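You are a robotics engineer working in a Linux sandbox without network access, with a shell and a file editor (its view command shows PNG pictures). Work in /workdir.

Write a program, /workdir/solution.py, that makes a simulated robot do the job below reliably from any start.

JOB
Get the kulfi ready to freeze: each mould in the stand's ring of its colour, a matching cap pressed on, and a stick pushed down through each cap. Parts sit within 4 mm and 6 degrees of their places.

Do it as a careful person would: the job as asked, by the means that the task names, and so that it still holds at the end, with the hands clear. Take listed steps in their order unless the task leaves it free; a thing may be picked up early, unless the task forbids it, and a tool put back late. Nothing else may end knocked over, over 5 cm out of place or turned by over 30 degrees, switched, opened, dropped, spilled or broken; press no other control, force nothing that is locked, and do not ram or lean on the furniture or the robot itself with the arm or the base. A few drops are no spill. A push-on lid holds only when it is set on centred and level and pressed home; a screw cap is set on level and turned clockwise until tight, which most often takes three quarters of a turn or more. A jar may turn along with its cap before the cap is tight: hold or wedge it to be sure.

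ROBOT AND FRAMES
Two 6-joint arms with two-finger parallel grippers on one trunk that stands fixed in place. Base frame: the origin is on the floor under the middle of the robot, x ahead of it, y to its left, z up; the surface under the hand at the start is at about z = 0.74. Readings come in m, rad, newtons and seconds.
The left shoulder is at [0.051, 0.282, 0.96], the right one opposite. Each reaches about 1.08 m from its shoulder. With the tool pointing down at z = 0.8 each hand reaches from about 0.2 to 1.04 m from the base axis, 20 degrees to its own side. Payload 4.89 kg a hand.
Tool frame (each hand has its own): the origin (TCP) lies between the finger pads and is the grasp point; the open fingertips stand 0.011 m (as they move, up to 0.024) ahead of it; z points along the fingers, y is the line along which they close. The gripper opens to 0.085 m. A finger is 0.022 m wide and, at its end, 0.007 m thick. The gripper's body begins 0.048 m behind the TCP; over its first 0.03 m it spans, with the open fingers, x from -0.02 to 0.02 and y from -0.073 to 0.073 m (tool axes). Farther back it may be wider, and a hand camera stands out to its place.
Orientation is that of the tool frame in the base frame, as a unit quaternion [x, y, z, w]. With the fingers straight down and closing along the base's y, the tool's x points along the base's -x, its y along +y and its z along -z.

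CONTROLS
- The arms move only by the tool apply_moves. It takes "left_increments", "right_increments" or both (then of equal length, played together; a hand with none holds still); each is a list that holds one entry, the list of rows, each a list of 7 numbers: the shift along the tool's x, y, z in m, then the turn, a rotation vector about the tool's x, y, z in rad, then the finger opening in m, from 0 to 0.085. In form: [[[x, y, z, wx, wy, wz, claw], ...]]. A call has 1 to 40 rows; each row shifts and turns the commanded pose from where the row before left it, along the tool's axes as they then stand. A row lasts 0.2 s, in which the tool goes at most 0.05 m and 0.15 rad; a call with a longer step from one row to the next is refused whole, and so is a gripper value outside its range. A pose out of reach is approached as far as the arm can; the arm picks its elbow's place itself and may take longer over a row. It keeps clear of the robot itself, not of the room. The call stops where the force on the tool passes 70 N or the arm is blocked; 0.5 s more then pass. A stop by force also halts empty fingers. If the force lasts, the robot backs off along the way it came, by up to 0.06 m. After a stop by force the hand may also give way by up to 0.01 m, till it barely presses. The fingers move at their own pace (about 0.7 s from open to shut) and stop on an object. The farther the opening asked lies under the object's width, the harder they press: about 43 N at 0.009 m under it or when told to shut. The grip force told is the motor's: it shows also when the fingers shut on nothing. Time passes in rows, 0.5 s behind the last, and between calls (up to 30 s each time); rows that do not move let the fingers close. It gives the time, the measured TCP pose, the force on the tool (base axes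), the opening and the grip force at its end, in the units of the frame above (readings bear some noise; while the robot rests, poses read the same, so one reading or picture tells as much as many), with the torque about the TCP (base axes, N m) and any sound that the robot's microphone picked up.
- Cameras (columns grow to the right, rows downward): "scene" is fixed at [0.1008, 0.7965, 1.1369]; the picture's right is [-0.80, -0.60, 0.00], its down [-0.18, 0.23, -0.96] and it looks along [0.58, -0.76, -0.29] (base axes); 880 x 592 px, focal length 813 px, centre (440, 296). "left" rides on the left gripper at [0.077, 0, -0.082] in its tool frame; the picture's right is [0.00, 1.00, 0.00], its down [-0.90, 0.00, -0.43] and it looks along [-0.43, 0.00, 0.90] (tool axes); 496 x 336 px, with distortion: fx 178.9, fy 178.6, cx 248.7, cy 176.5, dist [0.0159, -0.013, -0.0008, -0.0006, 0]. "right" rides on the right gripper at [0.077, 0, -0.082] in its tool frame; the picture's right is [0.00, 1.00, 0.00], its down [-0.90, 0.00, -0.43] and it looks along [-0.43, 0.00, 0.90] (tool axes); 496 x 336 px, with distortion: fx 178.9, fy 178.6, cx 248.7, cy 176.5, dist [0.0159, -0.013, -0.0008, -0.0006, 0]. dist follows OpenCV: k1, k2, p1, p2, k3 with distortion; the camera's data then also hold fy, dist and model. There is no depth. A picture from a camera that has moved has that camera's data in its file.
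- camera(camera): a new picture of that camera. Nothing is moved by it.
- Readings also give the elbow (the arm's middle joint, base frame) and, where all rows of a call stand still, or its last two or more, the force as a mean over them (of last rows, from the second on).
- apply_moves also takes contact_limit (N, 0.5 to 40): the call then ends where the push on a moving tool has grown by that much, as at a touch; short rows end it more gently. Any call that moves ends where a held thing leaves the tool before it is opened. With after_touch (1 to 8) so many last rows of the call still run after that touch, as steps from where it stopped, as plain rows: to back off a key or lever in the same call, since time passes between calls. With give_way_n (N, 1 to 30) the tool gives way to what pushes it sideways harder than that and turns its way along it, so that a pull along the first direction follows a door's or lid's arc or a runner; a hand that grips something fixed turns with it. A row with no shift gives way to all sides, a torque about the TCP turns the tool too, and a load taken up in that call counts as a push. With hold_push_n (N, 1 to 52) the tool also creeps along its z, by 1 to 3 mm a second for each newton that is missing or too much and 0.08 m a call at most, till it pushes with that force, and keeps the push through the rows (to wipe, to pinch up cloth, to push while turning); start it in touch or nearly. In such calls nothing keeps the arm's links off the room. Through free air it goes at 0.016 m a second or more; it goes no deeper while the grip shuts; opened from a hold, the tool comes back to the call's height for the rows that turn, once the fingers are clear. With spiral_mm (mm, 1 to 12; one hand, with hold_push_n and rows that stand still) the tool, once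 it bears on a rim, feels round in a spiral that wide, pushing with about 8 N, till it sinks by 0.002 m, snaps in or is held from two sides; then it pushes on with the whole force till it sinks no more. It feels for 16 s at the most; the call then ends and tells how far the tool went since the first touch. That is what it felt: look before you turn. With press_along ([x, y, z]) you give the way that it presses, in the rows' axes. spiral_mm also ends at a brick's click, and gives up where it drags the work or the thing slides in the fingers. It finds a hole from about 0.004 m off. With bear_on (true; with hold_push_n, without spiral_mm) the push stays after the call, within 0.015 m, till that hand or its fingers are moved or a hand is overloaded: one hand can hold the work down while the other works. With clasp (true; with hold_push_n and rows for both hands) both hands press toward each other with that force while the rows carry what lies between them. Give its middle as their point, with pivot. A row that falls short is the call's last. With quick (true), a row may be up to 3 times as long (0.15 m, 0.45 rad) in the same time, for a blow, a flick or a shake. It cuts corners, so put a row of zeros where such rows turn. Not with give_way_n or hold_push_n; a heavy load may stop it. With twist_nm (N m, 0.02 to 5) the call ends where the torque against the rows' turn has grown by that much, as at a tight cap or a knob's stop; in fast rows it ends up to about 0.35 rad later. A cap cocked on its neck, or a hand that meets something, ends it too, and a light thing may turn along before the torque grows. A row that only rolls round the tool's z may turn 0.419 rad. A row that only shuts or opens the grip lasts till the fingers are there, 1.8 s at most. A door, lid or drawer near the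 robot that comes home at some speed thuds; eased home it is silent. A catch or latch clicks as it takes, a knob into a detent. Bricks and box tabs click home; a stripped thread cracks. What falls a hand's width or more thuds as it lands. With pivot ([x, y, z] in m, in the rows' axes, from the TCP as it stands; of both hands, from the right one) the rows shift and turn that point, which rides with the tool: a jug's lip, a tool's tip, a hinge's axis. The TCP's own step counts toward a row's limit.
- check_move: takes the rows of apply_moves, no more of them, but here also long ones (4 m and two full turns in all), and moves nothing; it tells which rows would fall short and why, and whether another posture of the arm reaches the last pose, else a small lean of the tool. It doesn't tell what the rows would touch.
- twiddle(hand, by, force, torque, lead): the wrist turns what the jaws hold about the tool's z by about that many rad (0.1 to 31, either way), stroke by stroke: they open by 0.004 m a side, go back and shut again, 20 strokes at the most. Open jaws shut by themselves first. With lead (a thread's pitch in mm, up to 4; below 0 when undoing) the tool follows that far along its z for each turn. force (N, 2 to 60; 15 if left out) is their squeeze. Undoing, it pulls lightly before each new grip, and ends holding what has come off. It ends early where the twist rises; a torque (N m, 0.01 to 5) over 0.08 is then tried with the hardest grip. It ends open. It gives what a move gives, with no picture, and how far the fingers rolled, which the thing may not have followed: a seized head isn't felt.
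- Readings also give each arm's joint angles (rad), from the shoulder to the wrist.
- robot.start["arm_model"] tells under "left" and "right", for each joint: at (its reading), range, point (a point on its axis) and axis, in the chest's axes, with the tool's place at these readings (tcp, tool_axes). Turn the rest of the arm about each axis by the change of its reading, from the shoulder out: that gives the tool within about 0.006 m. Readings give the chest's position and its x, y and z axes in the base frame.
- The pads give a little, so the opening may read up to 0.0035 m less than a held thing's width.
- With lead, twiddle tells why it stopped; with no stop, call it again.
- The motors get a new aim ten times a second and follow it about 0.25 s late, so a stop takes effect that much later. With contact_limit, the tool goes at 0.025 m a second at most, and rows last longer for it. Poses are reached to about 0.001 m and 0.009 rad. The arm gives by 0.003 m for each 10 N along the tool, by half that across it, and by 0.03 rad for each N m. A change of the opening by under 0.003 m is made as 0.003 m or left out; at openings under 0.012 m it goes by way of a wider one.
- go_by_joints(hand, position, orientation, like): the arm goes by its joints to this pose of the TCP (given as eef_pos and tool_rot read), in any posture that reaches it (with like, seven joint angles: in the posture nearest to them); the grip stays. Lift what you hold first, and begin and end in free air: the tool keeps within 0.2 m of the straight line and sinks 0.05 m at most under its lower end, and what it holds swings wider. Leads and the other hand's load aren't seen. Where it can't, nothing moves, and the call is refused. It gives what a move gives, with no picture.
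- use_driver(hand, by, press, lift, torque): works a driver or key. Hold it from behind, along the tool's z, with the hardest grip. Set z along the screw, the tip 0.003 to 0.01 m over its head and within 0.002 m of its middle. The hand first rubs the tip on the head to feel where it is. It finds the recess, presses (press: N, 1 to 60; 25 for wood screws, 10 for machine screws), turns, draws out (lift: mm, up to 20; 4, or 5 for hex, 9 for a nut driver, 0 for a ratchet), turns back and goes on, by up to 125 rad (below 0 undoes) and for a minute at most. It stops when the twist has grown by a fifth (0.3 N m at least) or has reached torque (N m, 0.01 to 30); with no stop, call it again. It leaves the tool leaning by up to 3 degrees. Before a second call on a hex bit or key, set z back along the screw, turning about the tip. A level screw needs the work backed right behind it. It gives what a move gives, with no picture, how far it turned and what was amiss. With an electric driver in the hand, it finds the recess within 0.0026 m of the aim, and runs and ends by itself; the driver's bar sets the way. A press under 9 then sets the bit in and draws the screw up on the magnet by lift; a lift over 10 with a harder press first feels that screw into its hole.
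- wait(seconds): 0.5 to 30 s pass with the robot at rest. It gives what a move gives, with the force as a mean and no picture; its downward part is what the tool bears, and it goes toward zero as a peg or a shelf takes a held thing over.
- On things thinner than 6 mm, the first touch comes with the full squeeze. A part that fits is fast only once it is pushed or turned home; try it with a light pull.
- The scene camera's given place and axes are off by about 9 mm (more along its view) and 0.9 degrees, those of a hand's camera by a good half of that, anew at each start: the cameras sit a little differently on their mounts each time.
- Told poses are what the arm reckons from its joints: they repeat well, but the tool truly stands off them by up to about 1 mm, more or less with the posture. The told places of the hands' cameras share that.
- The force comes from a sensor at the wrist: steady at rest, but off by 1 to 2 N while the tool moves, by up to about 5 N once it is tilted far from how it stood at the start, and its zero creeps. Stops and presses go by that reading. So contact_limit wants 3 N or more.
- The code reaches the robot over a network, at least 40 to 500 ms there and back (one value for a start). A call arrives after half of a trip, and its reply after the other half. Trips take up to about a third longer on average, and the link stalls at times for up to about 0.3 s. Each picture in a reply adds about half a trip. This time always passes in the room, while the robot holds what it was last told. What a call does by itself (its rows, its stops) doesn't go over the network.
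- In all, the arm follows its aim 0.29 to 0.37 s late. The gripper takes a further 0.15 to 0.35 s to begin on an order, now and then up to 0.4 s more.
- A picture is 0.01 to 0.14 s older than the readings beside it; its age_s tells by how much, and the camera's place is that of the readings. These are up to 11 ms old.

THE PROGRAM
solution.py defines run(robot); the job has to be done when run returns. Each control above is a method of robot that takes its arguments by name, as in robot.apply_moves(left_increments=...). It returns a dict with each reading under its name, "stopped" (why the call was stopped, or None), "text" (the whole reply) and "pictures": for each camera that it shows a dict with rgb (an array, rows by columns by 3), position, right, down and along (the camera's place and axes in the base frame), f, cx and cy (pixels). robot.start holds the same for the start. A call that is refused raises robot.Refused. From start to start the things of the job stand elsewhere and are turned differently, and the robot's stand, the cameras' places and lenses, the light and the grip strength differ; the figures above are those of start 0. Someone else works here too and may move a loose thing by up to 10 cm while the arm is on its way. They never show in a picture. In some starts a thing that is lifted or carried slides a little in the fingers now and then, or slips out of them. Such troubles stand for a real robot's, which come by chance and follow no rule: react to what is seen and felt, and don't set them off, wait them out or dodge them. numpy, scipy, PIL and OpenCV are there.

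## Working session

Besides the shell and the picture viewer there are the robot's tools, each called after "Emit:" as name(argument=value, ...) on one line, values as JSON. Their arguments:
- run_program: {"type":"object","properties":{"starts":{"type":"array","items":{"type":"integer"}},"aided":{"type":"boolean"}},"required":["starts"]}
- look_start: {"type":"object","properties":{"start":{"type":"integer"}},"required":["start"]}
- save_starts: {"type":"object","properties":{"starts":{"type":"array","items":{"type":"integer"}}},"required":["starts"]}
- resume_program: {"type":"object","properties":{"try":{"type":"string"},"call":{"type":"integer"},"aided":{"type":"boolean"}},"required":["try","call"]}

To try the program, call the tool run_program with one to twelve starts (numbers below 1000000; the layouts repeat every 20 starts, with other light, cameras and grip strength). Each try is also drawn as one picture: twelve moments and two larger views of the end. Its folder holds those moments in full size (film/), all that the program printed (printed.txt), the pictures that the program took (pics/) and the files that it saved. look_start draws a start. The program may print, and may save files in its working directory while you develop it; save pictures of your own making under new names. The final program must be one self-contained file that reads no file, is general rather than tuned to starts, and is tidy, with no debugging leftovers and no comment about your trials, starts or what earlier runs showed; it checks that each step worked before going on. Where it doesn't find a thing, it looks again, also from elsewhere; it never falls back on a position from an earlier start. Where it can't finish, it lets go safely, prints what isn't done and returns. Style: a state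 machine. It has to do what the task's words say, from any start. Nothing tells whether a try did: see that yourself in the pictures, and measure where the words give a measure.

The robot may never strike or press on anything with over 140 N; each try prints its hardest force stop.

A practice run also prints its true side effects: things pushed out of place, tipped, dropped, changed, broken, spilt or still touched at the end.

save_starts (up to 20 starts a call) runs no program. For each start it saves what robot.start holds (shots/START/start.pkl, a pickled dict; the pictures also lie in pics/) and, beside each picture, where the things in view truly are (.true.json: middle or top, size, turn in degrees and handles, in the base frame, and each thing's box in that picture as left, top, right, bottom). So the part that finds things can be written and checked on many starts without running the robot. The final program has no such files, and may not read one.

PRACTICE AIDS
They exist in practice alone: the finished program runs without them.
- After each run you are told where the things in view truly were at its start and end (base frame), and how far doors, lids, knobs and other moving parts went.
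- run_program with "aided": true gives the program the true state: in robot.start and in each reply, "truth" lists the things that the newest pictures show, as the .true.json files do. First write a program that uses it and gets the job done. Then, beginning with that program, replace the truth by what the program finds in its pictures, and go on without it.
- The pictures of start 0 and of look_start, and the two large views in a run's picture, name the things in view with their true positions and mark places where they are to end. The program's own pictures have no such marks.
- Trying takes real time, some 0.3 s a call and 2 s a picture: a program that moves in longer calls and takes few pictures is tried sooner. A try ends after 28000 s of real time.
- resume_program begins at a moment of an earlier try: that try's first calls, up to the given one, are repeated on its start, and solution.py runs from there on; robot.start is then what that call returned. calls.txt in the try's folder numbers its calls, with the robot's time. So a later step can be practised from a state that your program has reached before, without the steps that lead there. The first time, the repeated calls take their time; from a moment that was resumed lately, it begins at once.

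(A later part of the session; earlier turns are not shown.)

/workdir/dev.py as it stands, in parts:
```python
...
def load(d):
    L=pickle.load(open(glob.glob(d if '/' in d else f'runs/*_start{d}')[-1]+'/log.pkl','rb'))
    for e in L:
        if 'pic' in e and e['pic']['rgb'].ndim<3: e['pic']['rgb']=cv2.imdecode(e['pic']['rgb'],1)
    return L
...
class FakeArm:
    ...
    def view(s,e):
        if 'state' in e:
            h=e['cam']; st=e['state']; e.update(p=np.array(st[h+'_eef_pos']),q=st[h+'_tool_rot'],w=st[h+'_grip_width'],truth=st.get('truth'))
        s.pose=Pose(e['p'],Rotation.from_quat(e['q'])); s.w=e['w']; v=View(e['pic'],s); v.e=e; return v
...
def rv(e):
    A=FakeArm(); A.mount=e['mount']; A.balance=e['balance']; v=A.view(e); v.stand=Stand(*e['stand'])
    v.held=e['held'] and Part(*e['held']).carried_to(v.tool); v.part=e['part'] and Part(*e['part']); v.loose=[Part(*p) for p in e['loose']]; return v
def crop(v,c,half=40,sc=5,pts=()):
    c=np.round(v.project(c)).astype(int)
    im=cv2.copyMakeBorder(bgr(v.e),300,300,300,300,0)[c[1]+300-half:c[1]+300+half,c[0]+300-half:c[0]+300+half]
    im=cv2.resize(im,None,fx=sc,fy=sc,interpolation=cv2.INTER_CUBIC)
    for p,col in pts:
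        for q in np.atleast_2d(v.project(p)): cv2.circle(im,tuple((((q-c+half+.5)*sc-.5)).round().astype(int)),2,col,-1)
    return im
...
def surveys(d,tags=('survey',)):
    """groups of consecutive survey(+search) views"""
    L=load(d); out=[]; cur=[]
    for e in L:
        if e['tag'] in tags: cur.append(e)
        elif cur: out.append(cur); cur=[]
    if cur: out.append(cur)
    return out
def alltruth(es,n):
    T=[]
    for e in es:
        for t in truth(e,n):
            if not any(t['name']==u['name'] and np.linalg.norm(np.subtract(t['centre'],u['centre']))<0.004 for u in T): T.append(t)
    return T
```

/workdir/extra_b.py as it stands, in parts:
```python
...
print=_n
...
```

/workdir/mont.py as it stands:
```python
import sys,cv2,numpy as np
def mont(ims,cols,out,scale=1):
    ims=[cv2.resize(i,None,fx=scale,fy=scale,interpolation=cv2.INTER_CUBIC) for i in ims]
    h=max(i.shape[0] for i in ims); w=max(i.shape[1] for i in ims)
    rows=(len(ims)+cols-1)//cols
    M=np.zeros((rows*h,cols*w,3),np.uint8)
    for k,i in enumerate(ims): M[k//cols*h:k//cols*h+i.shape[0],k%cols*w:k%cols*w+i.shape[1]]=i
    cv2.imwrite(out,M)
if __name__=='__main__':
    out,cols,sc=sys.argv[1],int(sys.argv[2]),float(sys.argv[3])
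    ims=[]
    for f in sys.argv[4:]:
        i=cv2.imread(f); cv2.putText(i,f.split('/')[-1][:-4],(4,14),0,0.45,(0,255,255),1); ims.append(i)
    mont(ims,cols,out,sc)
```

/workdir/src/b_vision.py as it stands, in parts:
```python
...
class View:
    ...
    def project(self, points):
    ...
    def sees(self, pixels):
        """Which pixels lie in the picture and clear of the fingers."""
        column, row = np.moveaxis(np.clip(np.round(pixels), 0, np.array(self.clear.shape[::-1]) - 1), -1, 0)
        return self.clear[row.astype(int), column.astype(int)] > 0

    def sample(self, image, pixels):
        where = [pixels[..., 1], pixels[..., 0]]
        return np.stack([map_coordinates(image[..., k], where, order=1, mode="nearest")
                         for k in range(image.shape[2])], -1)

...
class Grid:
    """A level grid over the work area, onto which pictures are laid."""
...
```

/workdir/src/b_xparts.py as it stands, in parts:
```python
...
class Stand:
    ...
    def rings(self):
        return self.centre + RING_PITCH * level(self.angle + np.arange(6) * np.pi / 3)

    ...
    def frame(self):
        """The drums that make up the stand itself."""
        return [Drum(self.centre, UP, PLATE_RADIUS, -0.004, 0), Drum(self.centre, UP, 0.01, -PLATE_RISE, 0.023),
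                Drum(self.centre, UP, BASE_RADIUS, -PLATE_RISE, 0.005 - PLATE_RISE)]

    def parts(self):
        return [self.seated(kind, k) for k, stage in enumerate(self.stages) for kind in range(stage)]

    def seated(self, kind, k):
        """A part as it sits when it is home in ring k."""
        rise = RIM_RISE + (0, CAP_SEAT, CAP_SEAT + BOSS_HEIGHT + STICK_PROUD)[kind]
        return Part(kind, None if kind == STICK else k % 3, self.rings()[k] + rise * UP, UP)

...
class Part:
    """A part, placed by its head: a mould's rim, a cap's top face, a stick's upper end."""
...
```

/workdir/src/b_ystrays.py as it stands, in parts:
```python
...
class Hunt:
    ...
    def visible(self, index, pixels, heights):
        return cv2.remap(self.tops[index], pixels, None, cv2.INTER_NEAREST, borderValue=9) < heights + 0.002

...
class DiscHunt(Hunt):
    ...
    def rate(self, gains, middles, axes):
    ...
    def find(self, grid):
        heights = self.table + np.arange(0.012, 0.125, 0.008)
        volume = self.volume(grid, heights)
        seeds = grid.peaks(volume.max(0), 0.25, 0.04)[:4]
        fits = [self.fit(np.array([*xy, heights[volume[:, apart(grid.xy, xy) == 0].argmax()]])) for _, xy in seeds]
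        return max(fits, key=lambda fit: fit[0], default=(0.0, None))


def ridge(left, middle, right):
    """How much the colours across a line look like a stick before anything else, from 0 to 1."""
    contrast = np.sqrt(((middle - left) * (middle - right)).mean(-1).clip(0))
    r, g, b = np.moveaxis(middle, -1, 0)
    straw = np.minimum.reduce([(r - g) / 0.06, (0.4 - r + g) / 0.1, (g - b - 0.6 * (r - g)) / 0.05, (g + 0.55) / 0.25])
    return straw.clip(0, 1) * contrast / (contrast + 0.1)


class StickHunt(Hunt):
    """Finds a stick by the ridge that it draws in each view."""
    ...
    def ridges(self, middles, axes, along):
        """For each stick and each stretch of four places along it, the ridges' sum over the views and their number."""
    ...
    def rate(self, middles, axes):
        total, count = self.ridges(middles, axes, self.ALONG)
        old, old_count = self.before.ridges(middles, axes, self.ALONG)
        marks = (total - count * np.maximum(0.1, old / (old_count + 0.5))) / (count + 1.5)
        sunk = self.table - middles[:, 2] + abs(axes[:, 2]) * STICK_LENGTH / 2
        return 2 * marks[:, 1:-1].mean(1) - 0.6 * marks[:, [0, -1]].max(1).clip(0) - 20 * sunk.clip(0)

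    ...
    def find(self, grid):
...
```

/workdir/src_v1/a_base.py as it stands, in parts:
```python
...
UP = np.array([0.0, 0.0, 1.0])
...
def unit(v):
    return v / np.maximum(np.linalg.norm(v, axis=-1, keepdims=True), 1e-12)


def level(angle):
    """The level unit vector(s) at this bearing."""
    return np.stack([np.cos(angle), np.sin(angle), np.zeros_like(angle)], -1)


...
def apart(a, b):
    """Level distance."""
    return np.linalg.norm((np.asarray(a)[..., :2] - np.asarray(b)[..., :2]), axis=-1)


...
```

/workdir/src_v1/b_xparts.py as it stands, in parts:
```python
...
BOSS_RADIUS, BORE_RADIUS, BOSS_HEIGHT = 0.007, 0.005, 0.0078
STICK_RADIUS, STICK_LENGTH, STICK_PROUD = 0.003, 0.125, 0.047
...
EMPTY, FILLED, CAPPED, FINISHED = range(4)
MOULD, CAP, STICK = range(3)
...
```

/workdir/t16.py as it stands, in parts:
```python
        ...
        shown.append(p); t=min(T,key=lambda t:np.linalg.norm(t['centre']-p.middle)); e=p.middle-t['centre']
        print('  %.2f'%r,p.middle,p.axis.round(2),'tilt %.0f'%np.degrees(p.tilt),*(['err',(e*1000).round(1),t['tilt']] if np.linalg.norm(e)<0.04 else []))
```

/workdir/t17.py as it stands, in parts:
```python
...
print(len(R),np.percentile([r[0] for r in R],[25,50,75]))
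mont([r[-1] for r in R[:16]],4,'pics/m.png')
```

View /workdir/start0/pics/000_scene.png

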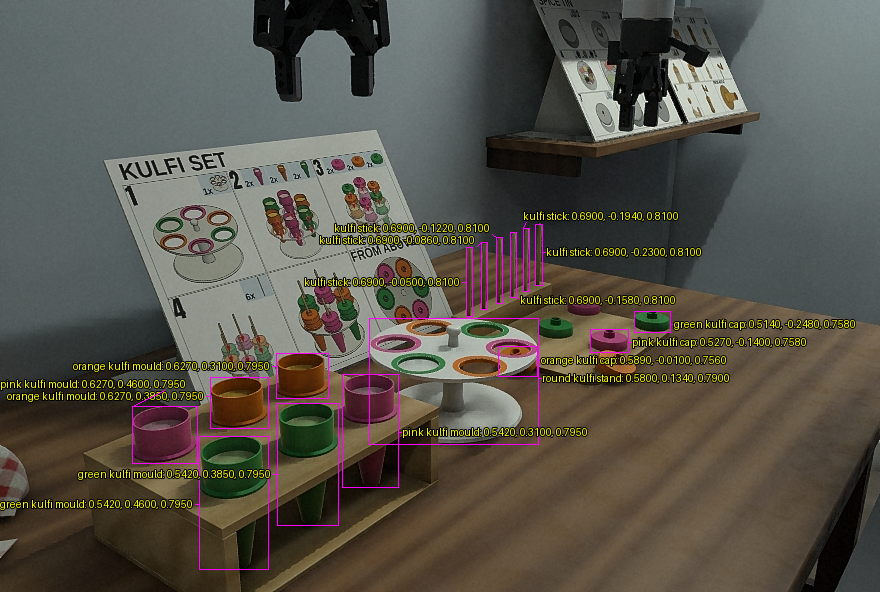

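```bash
cd /workdir && cat > t18.py <<'E'
from dev import *
def score(V,st,k):
    stick=st.seated(STICK,k)
    H=StickHunt(V,STICK,None,st.table,[],[])
    offs=np.array([[x,y,0] for x in np.linspace(-.002,.002,5) for y in np.linspace(-.002,.002,5)])
    along=np.linspace(-0.036,-0.002,12)
    tot,cnt=H.ridges(stick.head+offs,np.tile(UP,(25,1)),along)
    return ((tot/np.maximum(cnt,1)).mean(1)).max(), cnt.min()
R=[]
for d in sorted(glob.glob('runs/011_*')+glob.glob('runs/013_*')):
    L=load(d); T_all=None
    for i,e in enumerate(L):
        if e['tag'] in('check','inspect') and min(e['stand'][2])>=CAPPED:
            v=rv(e); st=v.stand
            near=[x for x in L[max(0,i):i+1]]
            T=alltruth(near,'kulfi stick')
            for k in range(6):
                lab=any(apart(t['centre'],st.rings()[k])<0.008 and t['tilt']<10 for t in T)
                s,c=score([v],st,k)
                R.append((s,c,lab,st.stages[k],k==e['ring'] and e['tag']=='check',d[-11:],i,k,e['tag']))
pickle.dump(R,open('/tmp/R18.pkl','wb'))
pos=np.array([r[0] for r in R if r[2]]); neg=np.array([r[0] for r in R if not r[2]])
print(len(pos),np.percentile(pos,[0,1,5,25,50])); print(len(neg),np.percentile(neg,[50,75,90,95,99,100]))
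print([ (round(r[0],2),)+r[1:] for r in sorted((r for r in R if not r[2]),key=lambda r:-r[0])[:25]])
print([ (round(r[0],2),)+r[1:] for r in sorted((r for r in R if r[2]),key=lambda r:r[0])[:25]])
E
time python3 t18.py
```

```text
428 [0.     0.     0.213  0.5102 0.6583]
316 [0.0813 0.1987 0.281  0.3413 0.484  0.6175]
[(np.float64(0.62), np.float64(1.0), False, 3, False, '013_start48', 132, 3, 'inspect'), (np.float64(0.57), np.float64(1.0), False, 2, False, '011_start25', 99, 2, 'check'), (np.float64(0.5), np.float64(1.0), False, 3, False, '013_start47', 120, 2, 'inspect'), (np.float64(0.49), np.float64(1.0), False, 3, False, '013_start47', 120, 5, 'inspect'), (np.float64(0.47), np.float64(1.0), False, 2, False, '011_start25', 103, 5, 'check'), (np.float64(0.44), np.float64(1.0), False, 2, False, '011_start31', 98, 2, 'check'), (np.float64(0.42), np.float64(0.0), False, 2, False, '011_start37', 107, 1, 'check'), (np.float64(0.42), np.float64(1.0), False, 2, False, '013_start50', 99, 4, 'check'), (np.float64(0.39), np.float64(0.0), False, 2, False, '011_start21', 108, 0, 'check'), (np.float64(0.39), np.float64(1.0), False, 2, False, '013_start47', 94, 1, 'check'), (np.float64(0.38), np.float64(1.0), False, 3, False, '013_start50', 114, 3, 'inspect'), (np.float64(0.37), np.float64(1.0), False, 2, False, '013_start50', 107, 4, 'check'), (np.float64(0.37), np.float64(1.0), False, 2, False, '011_start38', 125, 0, 'check'), (np.float64(0.35), np.float64(1.0), False, 3, False, '013_start48', 127, 4, 'check'), (np.float64(0.35), np.float64(1.0), False, 3, False, '013_start47', 117, 2, 'check'), (np.float64(0.35), np.float64(0.0), False, 2, False, '011_start21', 96, 2, 'check'), (np.float64(0.34), np.float64(1.0), False, 2, False, '013_start50', 94, 4, 'check'), (np.float64(0.33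), np.float64(0.0), False, 3, False, '013_start50', 112, 5, 'inspect'), (np.float64(0.33), np.float64(1.0), False, 2, False, '013_start54', 142, 0, 'check'), (np.float64(0.33), np.float64(1.0), False, 3, False, '013_start50', 114, 2, 'inspect'), (np.float64(0.33), np.float64(1.0), False, 2, False, '013_start54', 142, 4, 'check'), (np.float64(0.32), np.float64(1.0), False, 2, False, '011_start37', 115, 0, 'check'), (np.float64(0.31), np.float64(1.0), False, 2, False, '011_start31', 102, 1, 'check'), (np.float64(0.31), np.float64(1.0), False, 2, True, '013_start50', 90, 0, 'check'), (np.float64(0.3), np.float64(1.0), False, 2, False, '011_start28', 119, 5, 'check')]
[(np.float64(0.0), np.float64(0.0), True, 3, False, '011_start21', 112, 4, 'check'), (np.float64(0.0), np.float64(0.0), True, 3, False, '011_start22', 106, 4, 'check'), (np.float64(0.0), np.float64(0.0), True, 3, False, '011_start28', 135, 4, 'check'), (np.float64(0.0), np.float64(0.0), True, 3, False, '011_start31', 114, 3, 'check'), (np.float64(0.0), np.float64(0.0), True, 3, False, '011_start33', 109, 0, 'check'), (np.float64(0.0), np.float64(0.0), True, 3, False, '011_start33', 114, 5, 'check'), (np.float64(0.0), np.float64(0.0), True, 3, False, '011_start35', 138, 0, 'check'), (np.float64(0.0), np.float64(0.0), True, 3, False, '011_start35', 142, 0, 'check'), (np.float64(0.0), np.float64(0.0), True, 3, False, '011_start35', 151, 5, 'check'), (np.float64(0.0), np.float64(0.0), True, 3, False, '011_start38', 130, 4, 'check'), (np.float64(0.0), np.float64(0.0), True, 3, False, '013_start47', 117, 4, 'check'), (np.float64(0.0), np.float64(0.0), True, 3, False, '013_start49', 132, 3, 'check'), (np.float64(0.0), np.float64(0.0), True, 3, False, '013_start49', 136, 0, 'check'), (np.float64(0.09), np.float64(0.0),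 True, 3, False, '013_start54', 117, 2, 'check'), (np.float64(0.12), np.float64(1.0), True, 2, True, '011_start25', 115, 0, 'check'), (np.float64(0.16), np.float64(0.0), True, 3, False, '011_start22', 106, 3, 'check'), (np.float64(0.18), np.float64(0.0), True, 3, False, '011_start38', 121, 2, 'check'), (np.float64(0.19), np.float64(1.0), True, 3, False, '011_start22', 98, 3, 'check'), (np.float64(0.2), np.float64(0.0), True, 3, False, '011_start31', 115, 5, 'inspect'), (np.float64(0.2), np.float64(1.0), True, 3, False, '011_start25', 118, 0, 'inspect'), (np.float64(0.2), np.float64(0.0), True, 3, False, '011_start25', 111, 4, 'check'), (np.float64(0.2), np.float64(0.0), True, 3, False, '011_start22', 110, 4, 'check'), (np.float64(0.23), np.float64(1.0), True, 3, False, '011_start37', 123, 3, 'check'), (np.float64(0.24), np.float64(1.0), True, 3, False, '011_start28', 123, 3, 'check'), (np.float64(0.24), np.float64(1.0), True, 3, False, '011_start21', 104, 3, 'check')]
real	0m7.955s
user	0m7.693s
sys	0m0.388s
```

```bash
cd /workdir && cat > t19.py <<'E'
from dev import *
R=pickle.load(open('/tmp/R18.pkl','rb'))
pos=sorted((r for r in R if r[2] and r[1]>0),key=lambda r:r[0])[:16]; neg=sorted((r for r in R if not r[2]),key=lambda r:-r[0])[:16]
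C={}; ims=[]
for r in pos+neg:
    if r[5] not in C: C[r[5]]=load('runs/'+r[5])
    v=rv(C[r[5]][r[6]]); s=v.stand.seated(STICK,r[7])
    im=crop(v,s.head-0.03*UP,30,3,[(s.head,(255,0,0)),(s.head-0.047*UP,(255,255,0))]); cv2.putText(im,'%d %.2f'%(r[2],r[0]),(2,14),0,0.5,(0,255,255),1); ims.append(im)
mont(ims,8,'pics/m.png')
E
python3 t19.py
```

```text
(no output)
```

View /workdir/pics/m.png

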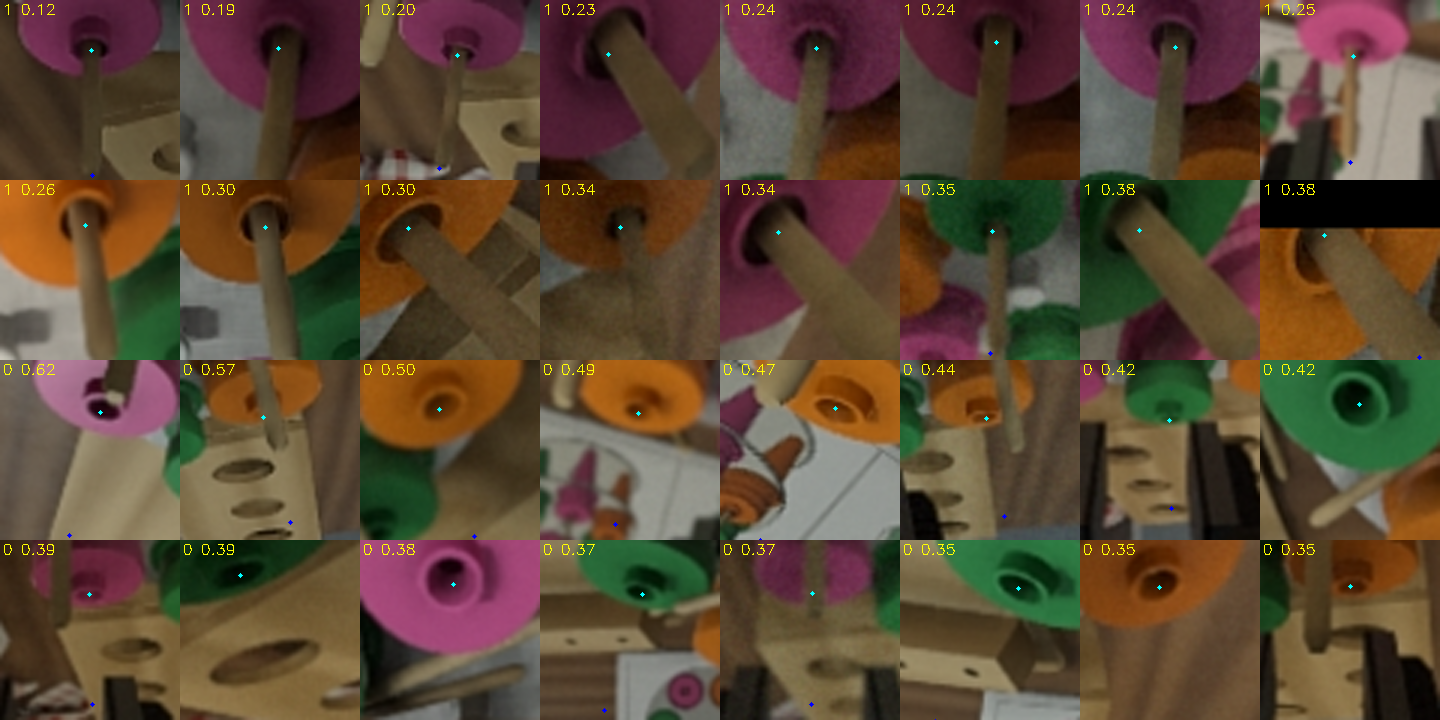

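```bash
cd /workdir && cat > t18.py <<'E'
from dev import *
def stick_cover(view, cap):
    mouth=cap.head+BOSS_HEIGHT*UP
    slant=apart(view.place,mouth)/(view.place[2]-mouth[2])
    side=unit(np.cross(UP,mouth-view.place))
    pts=mouth+np.linspace(0.003,0.009,7)[:,None,None]*UP+np.linspace(-.002,.002,5)[:,None]*side
    px=view.project(pts)
    t=view.sample(view.tints,px)[...,cap.colour]
    return (1-t).mean(0).max(), slant, view.sees(px).all()
R=[]
for d in sorted(glob.glob('runs/011_*')+glob.glob('runs/013_*')):
    L=load(d); T_all=None
    for i,e in enumerate(L):
        if e['tag'] in('check','inspect') and min(e['stand'][2])>=CAPPED:
            v=rv(e); st=v.stand
            T=alltruth([e],'kulfi stick')
            for k in range(6):
                lab=any(apart(t['centre'],st.rings()[k])<0.008 and t['tilt']<10 for t in T)
                s,c,ok=stick_cover(v,st.seated(CAP,k))
                if ok: R.append((float(round(s,2)),float(round(c,2)),lab,st.stages[k],k==e['ring'] and e['tag']=='check',d[-11:],i,k,e['tag']))
pickle.dump(R,open('/tmp/R18.pkl','wb'))
for lo,hi in ((0,.3),(.3,.5),(.5,.7),(.7,.9),(.9,1.1),(1.1,1.4),(1.4,3)):
    pos=np.array([r[0] for r in R if r[2] and lo<=r[1]<hi]); neg=np.array([r[0] for r in R if not r[2] and lo<=r[1]<hi])
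    print(lo,hi,len(pos),len(pos) and np.percentile(pos,[0,1,5,25,50]),len(neg),len(neg) and np.percentile(neg,[50,75,90,95,99,100]))
print([r for r in sorted((r for r in R if not r[2] and r[1]<1.1),key=lambda r:-r[0])[:12]])
print([r for r in sorted((r for r in R if r[2] and r[1]<1.1),key=lambda r:r[0])[:12]])
print(np.percentile([r[1] for r in R if r[4]],[0,50,100]))
E
time python3 t18.py
```

```text
0 0.3 1 [1. 1. 1. 1. 1.] 2 [0. 0. 0. 0. 0. 0.]
0.3 0.5 6 [1. 1. 1. 1. 1.] 4 [0. 0. 0. 0. 0. 0.]
0.5 0.7 65 [0.95   0.9756 1.     1.     1.    ] 23 [0.     0.     0.     0.     0.1638 0.21  ]
0.7 0.9 49 [1. 1. 1. 1. 1.] 16 [0.    0.    0.    0.055 0.187 0.22 ]
0.9 1.1 74 [0.73   0.9271 1.     1.     1.    ] 36 [0.    0.    0.015 0.085 0.748 1.   ]
1.1 1.4 107 [0.95 1.   1.   1.   1.  ] 62 [0.045  0.16   0.257  0.3385 0.4512 0.5   ]
1.4 3 104 [0.77 0.77 0.87 1.   1.  ] 125 [0.61  0.85  0.956 0.996 1.    1.   ]
[(1.0, 1.08, False, 2, True, '013_start47', 117, 1, 'check'), (0.2800000011920929, 1.06, False, 2, True, '013_start50', 107, 2, 'check'), (0.2199999988079071, 0.72, False, 3, False, '013_start50', 112, 2, 'inspect'), (0.20999999344348907, 0.65, False, 3, False, '013_start47', 118, 2, 'inspect'), (0.019999999552965164, 0.9, False, 3, False, '013_start50', 114, 2, 'inspect'), (0.019999999552965164, 1.03, False, 3, False, '013_start54', 142, 3, 'check'), (0.009999999776482582, 1.05, False, 3, False, '013_start47', 119, 1, 'inspect'), (0.0, 1.03, False, 2, False, '011_start22', 106, 0, 'check'), (0.0, 0.67, False, 2, False, '011_start33', 92, 1, 'check'), (0.0, 0.94, False, 2, False, '011_start33', 92, 4, 'check'), (0.0, 1.04, False, 2, False, '011_start33', 96, 1, 'check'), (0.0, 0.64, False, 2, False, '011_start33', 96, 2, 'check')]
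[(0.7300000190734863, 0.97, True, 2, True, '011_start33', 114, 2, 'check'), (0.949999988079071, 0.62, True, 3, False, '011_start31', 115, 2, 'inspect'), (0.9900000095367432, 0.65, True, 3, False, '011_start33', 115, 2, 'inspect'), (1.0, 0.63, True, 3, False, '011_start21', 104, 3, 'check'), (1.0, 0.77, True, 3, False, '011_start21', 104, 4, 'check'), (1.0, 0.89, True, 3, False, '011_start21', 108, 4, 'check'), (1.0, 0.9, True, 3, False, '011_start21', 112, 2, 'check'), (1.0, 0.4, True, 3, False, '011_start21', 112, 3, 'check'), (1.0, 0.76, True, 3, False, '011_start21', 112, 5, 'check'), (1.0, 0.93, True, 3, False, '011_start21', 116, 3, 'check'), (1.0, 0.4, True, 3, False, '011_start21', 116, 4, 'check'), (1.0, 0.62, True, 3, False, '011_start21', 116, 5, 'check')]
[0.97 1.09 1.25]
real	0m7.418s
user	0m7.427s
sys	0m0.188s
```

```bash
cd /workdir && cat > t20.py <<'E'
from dev import *
ims=[]
for d in ('47','48','49','50','52','54'):
    G_=surveys('runs/013_start'+d,('survey','search')); S=G_[-1]; V=[rv(e) for e in S]
    T=[t for t in alltruth(S,'kulfi stick') if t['tilt']>5]
    print(d,len(S),[(t['centre'],t['tilt']) for t in T])
    for t in T:
        c=np.array(t['centre'])
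        if 0.746<c[2]<0.77:
            vs=sorted([v for v in V if v.sees(v.project(c))],key=lambda v:np.linalg.norm(v.place-c))[:6]
            ims+=[crop(v,c,48,3) for v in vs]+[np.zeros((288,288,3),np.uint8)]*(6-len(vs))
mont(ims,6,'pics/m.png')
E
python3 t20.py
```

```text
47 8 []
48 16 [([0.667, 0.127, 0.793], 33), ([0.59, 0.106, 0.743], 90)]
49 16 []
50 8 []
52 16 [([0.706, 0.207, 0.821], 90), ([0.594, 0.194, 0.743], 90), ([0.791, 0.19, 0.821], 90), ([0.654, 0.103, 0.743], 90), ([0.768, -0.01, 0.751], 90)]
54 16 [([0.668, 0.164, 0.821], 90), ([0.586, 0.189, 0.821], 90)]
```

View /workdir/pics/m.png

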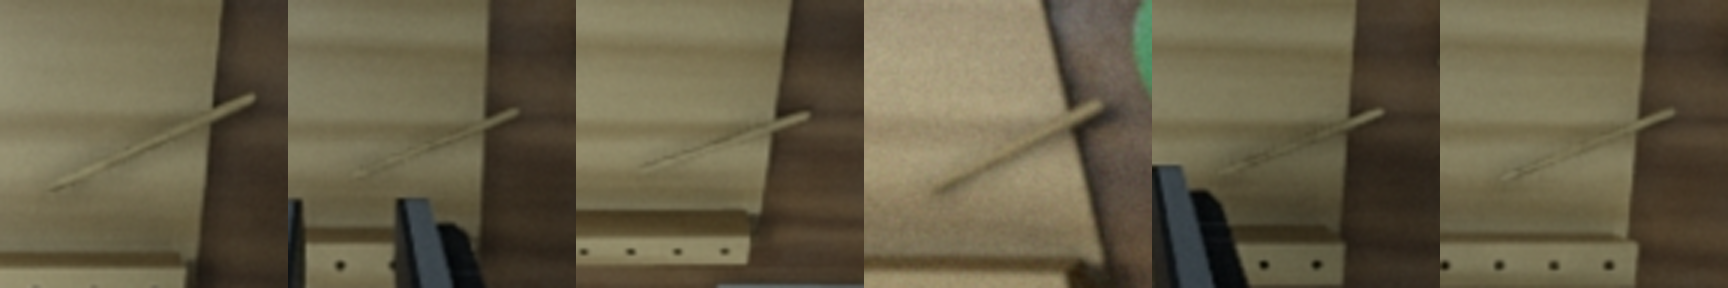

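```bash
cd /workdir && cat > t21.py <<'E'
from dev import *
import time
def ridges(self, middles, axes, along):
    points, total, count = middles[:, None] + along[:, None] * axes[:, None], 0.0, 0.0
    for index, view in enumerate(self.views):
        pixels = view.project(points)
        way = pixels[:, -1:] - pixels[:, :1]
        radius = STICK_RADIUS * view.focal[0] / np.linalg.norm(points - view.place, axis=-1, keepdims=True)
        across = unit(way)[..., ::-1] * [1, -1]
        lines = [(pixels + k * across).astype(np.float32) for k in (-radius - 2.5, -0.8 * radius, 0, 0.8 * radius, radius + 2.5)]
        seen = self.visible(index, lines[2], points[..., 2]).reshape(len(axes), -1, 4).mean(2) > 0.7
        seen &= np.linalg.norm(way, axis=-1) > 0.4 * len(along)
        left, *inner, right = [cv2.remap(view.shade, line, None, cv2.INTER_LINEAR).reshape(len(axes), -1, 4, 3).mean(2) for line in lines]
        marks = ridge(left, np.array(inner), right)
        total, count = total + seen * (W*marks.max(0) + (1-W)*marks[1]), count + seen
    return total, count
old=StickHunt.ridges
def hunt(S,sl):
    V=[rv(e) for e in S]; st=V[0].stand; T=alltruth(S,'kulfi stick')
    up=[Part(STICK,None,np.array(t['centre'])+0.0625*UP,UP) for t in T if t['tilt']<5]
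    st.stages=[min(s,2) for s in st.stages]
    return StickHunt(V[sl],STICK,None,st.table,st.parts()+up,st.frame()),st,T
d,j,i='52',3,-1; sl=slice(0,16)
G_=surveys('runs/013_start'+d,('survey','search'))
H,st,T=hunt(G_[i],sl); H.before=hunt(G_[j],sl)[0]
c=np.array([0.768,-0.01,0.751])
for W in (None,0.5,1.0):
    StickHunt.ridges=old if W is None else ridges
    ax=level(np.radians(np.arange(0,180,1.0))); r=H.rate(np.tile(c,(180,1)),ax); a=ax[r.argmax()]
    print(W,r.max(),a,[ (x/np.maximum(n,1)).round(2) for x,n in (H.ridges(c[None],a[None],H.ALONG),H.before.ridges(c[None],a[None],H.ALONG))])
    rr,p=H.fit(c,a); print(rr,(p.middle-c)*1000,np.degrees(p.tilt))
    G=Grid(st.centre[:2]-[0.3,0.5],st.centre[:2]+[0.25,0.3],0.003); H.find(G); shown=[]
    for r,p in sorted(H.fits,key=lambda f:-f[0]):
        if any(np.linalg.norm(p.middle-q.middle)<0.01 for q in shown) or len(shown)>7: continue
        shown.append(p); t=min(T,key=lambda t:np.linalg.norm(t['centre']-p.middle)); e=p.middle-t['centre']
        print('  %.2f'%r,p.middle,p.axis.round(2),'tilt %.0f'%np.degrees(p.tilt),*(['err',(e*1000).round(1),t['tilt']] if np.linalg.norm(e)<0.04 else []))
E
time python3 t21.py
```

```text
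None 0.2215922690851217 [-0.5    0.866  0.   ] [array([[0.  , 0.14, 0.25, 0.2 , 0.05, 0.09, 0.19, 0.42, 0.45, 0.03]]), array([[0.  , 0.  , 0.  , 0.02, 0.04, 0.02, 0.1 , 0.02, 0.04, 0.03]])]
0.49672227150271375 [ 1.4468  5.2716 -8.5143] 89.15230066762783
  1.19 [0.6543 0.1018 0.7446] [ 0.99 -0.14 -0.02] tilt 91 err [ 0.3 -1.2  1.6] 90
  1.09 [0.593  0.1905 0.748 ] [0.15 0.99 0.01] tilt 89 err [-1.  -3.5  5. ] 90
  0.82 [0.6592 0.0967 0.7522] [-0.98  0.01  0.2 ] tilt 79 err [ 5.2 -6.3  9.2] 90
  0.26 [ 0.826  -0.1354  0.8173] [-0.26  0.29  0.92] tilt 23
  0.21 [ 0.8373 -0.0024  0.8104] [-0.29  0.06  0.95] tilt 17
  0.17 [ 0.8329 -0.1773  0.8209] [-0.28  0.17  0.95] tilt 19
0.5 0.28978114681215356 [-0.5299  0.848   0.    ] [array([[0.03, 0.09, 0.28, 0.32, 0.12, 0.17, 0.19, 0.41, 0.53, 0.07]]), array([[0.02, 0.  , 0.  , 0.04, 0.07, 0.06, 0.12, 0.03, 0.09, 0.08]])]
0.5685301930486946 [ 2.1021  5.3324 -9.2278] 88.61644087227793
  1.19 [0.6543 0.1019 0.7445] [ 0.99 -0.14 -0.03] tilt 92 err [ 0.3 -1.1  1.5] 90
  1.12 [0.5927 0.1895 0.7477] [-0.15 -0.99 -0.03] tilt 92 err [-1.3 -4.5  4.7] 90
  0.83 [0.6605 0.0947 0.7541] [-0.97 -0.03  0.23] tilt 77 err [ 6.5 -8.3 11.1] 90
  0.60 [0.6823 0.0942 0.7531] [ 0.94 -0.28  0.21] tilt 78 err [28.3 -8.8 10.1] 90
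  0.26 [ 0.8384 -0.0019  0.8058] [-0.27  0.04  0.96] tilt 16
  0.23 [ 0.8366 -0.1818  0.8016] [-0.14  0.11  0.98] tilt 10
  0.16 [ 0.8399 -0.1485  0.8028] [ 0.03 -0.03  1.  ] tilt 2
1.0 0.3321485317166418 [-0.515   0.8572  0.    ] [array([[0.03, 0.14, 0.31, 0.34, 0.15, 0.2 , 0.2 , 0.43, 0.57, 0.06]]), array([[0.01, 0.  , 0.  , 0.06, 0.08, 0.07, 0.17, 0.05, 0.08, 0.08]])]
0.6143125397747656 [ 2.0606  5.3223 -7.8592] 88.50108986083598
  1.20 [0.6543 0.1021 0.7444] [ 0.99 -0.14 -0.05] tilt 93 err [ 0.3 -0.9  1.4] 90
  1.13 [0.5927 0.1902 0.7477] [0.14 0.99 0.03] tilt 88 err [-1.3 -3.8  4.7] 90
  0.87 [0.6695 0.0978 0.75  ] [ 0.95 -0.28  0.16] tilt 81 err [15.5 -5.2  7. ] 90
  0.28 [ 0.8364 -0.1812  0.8015] [-0.15  0.12  0.98] tilt 11
  0.23 [ 0.8431 -0.0032  0.8159] [ 0.   -0.07  1.  ] tilt 4
  0.20 [ 0.8383 -0.1484  0.803 ] [-0.01 -0.03  1.  ] tilt 2
real	0m46.649s
user	0m46.381s
sys	0m0.448s
```

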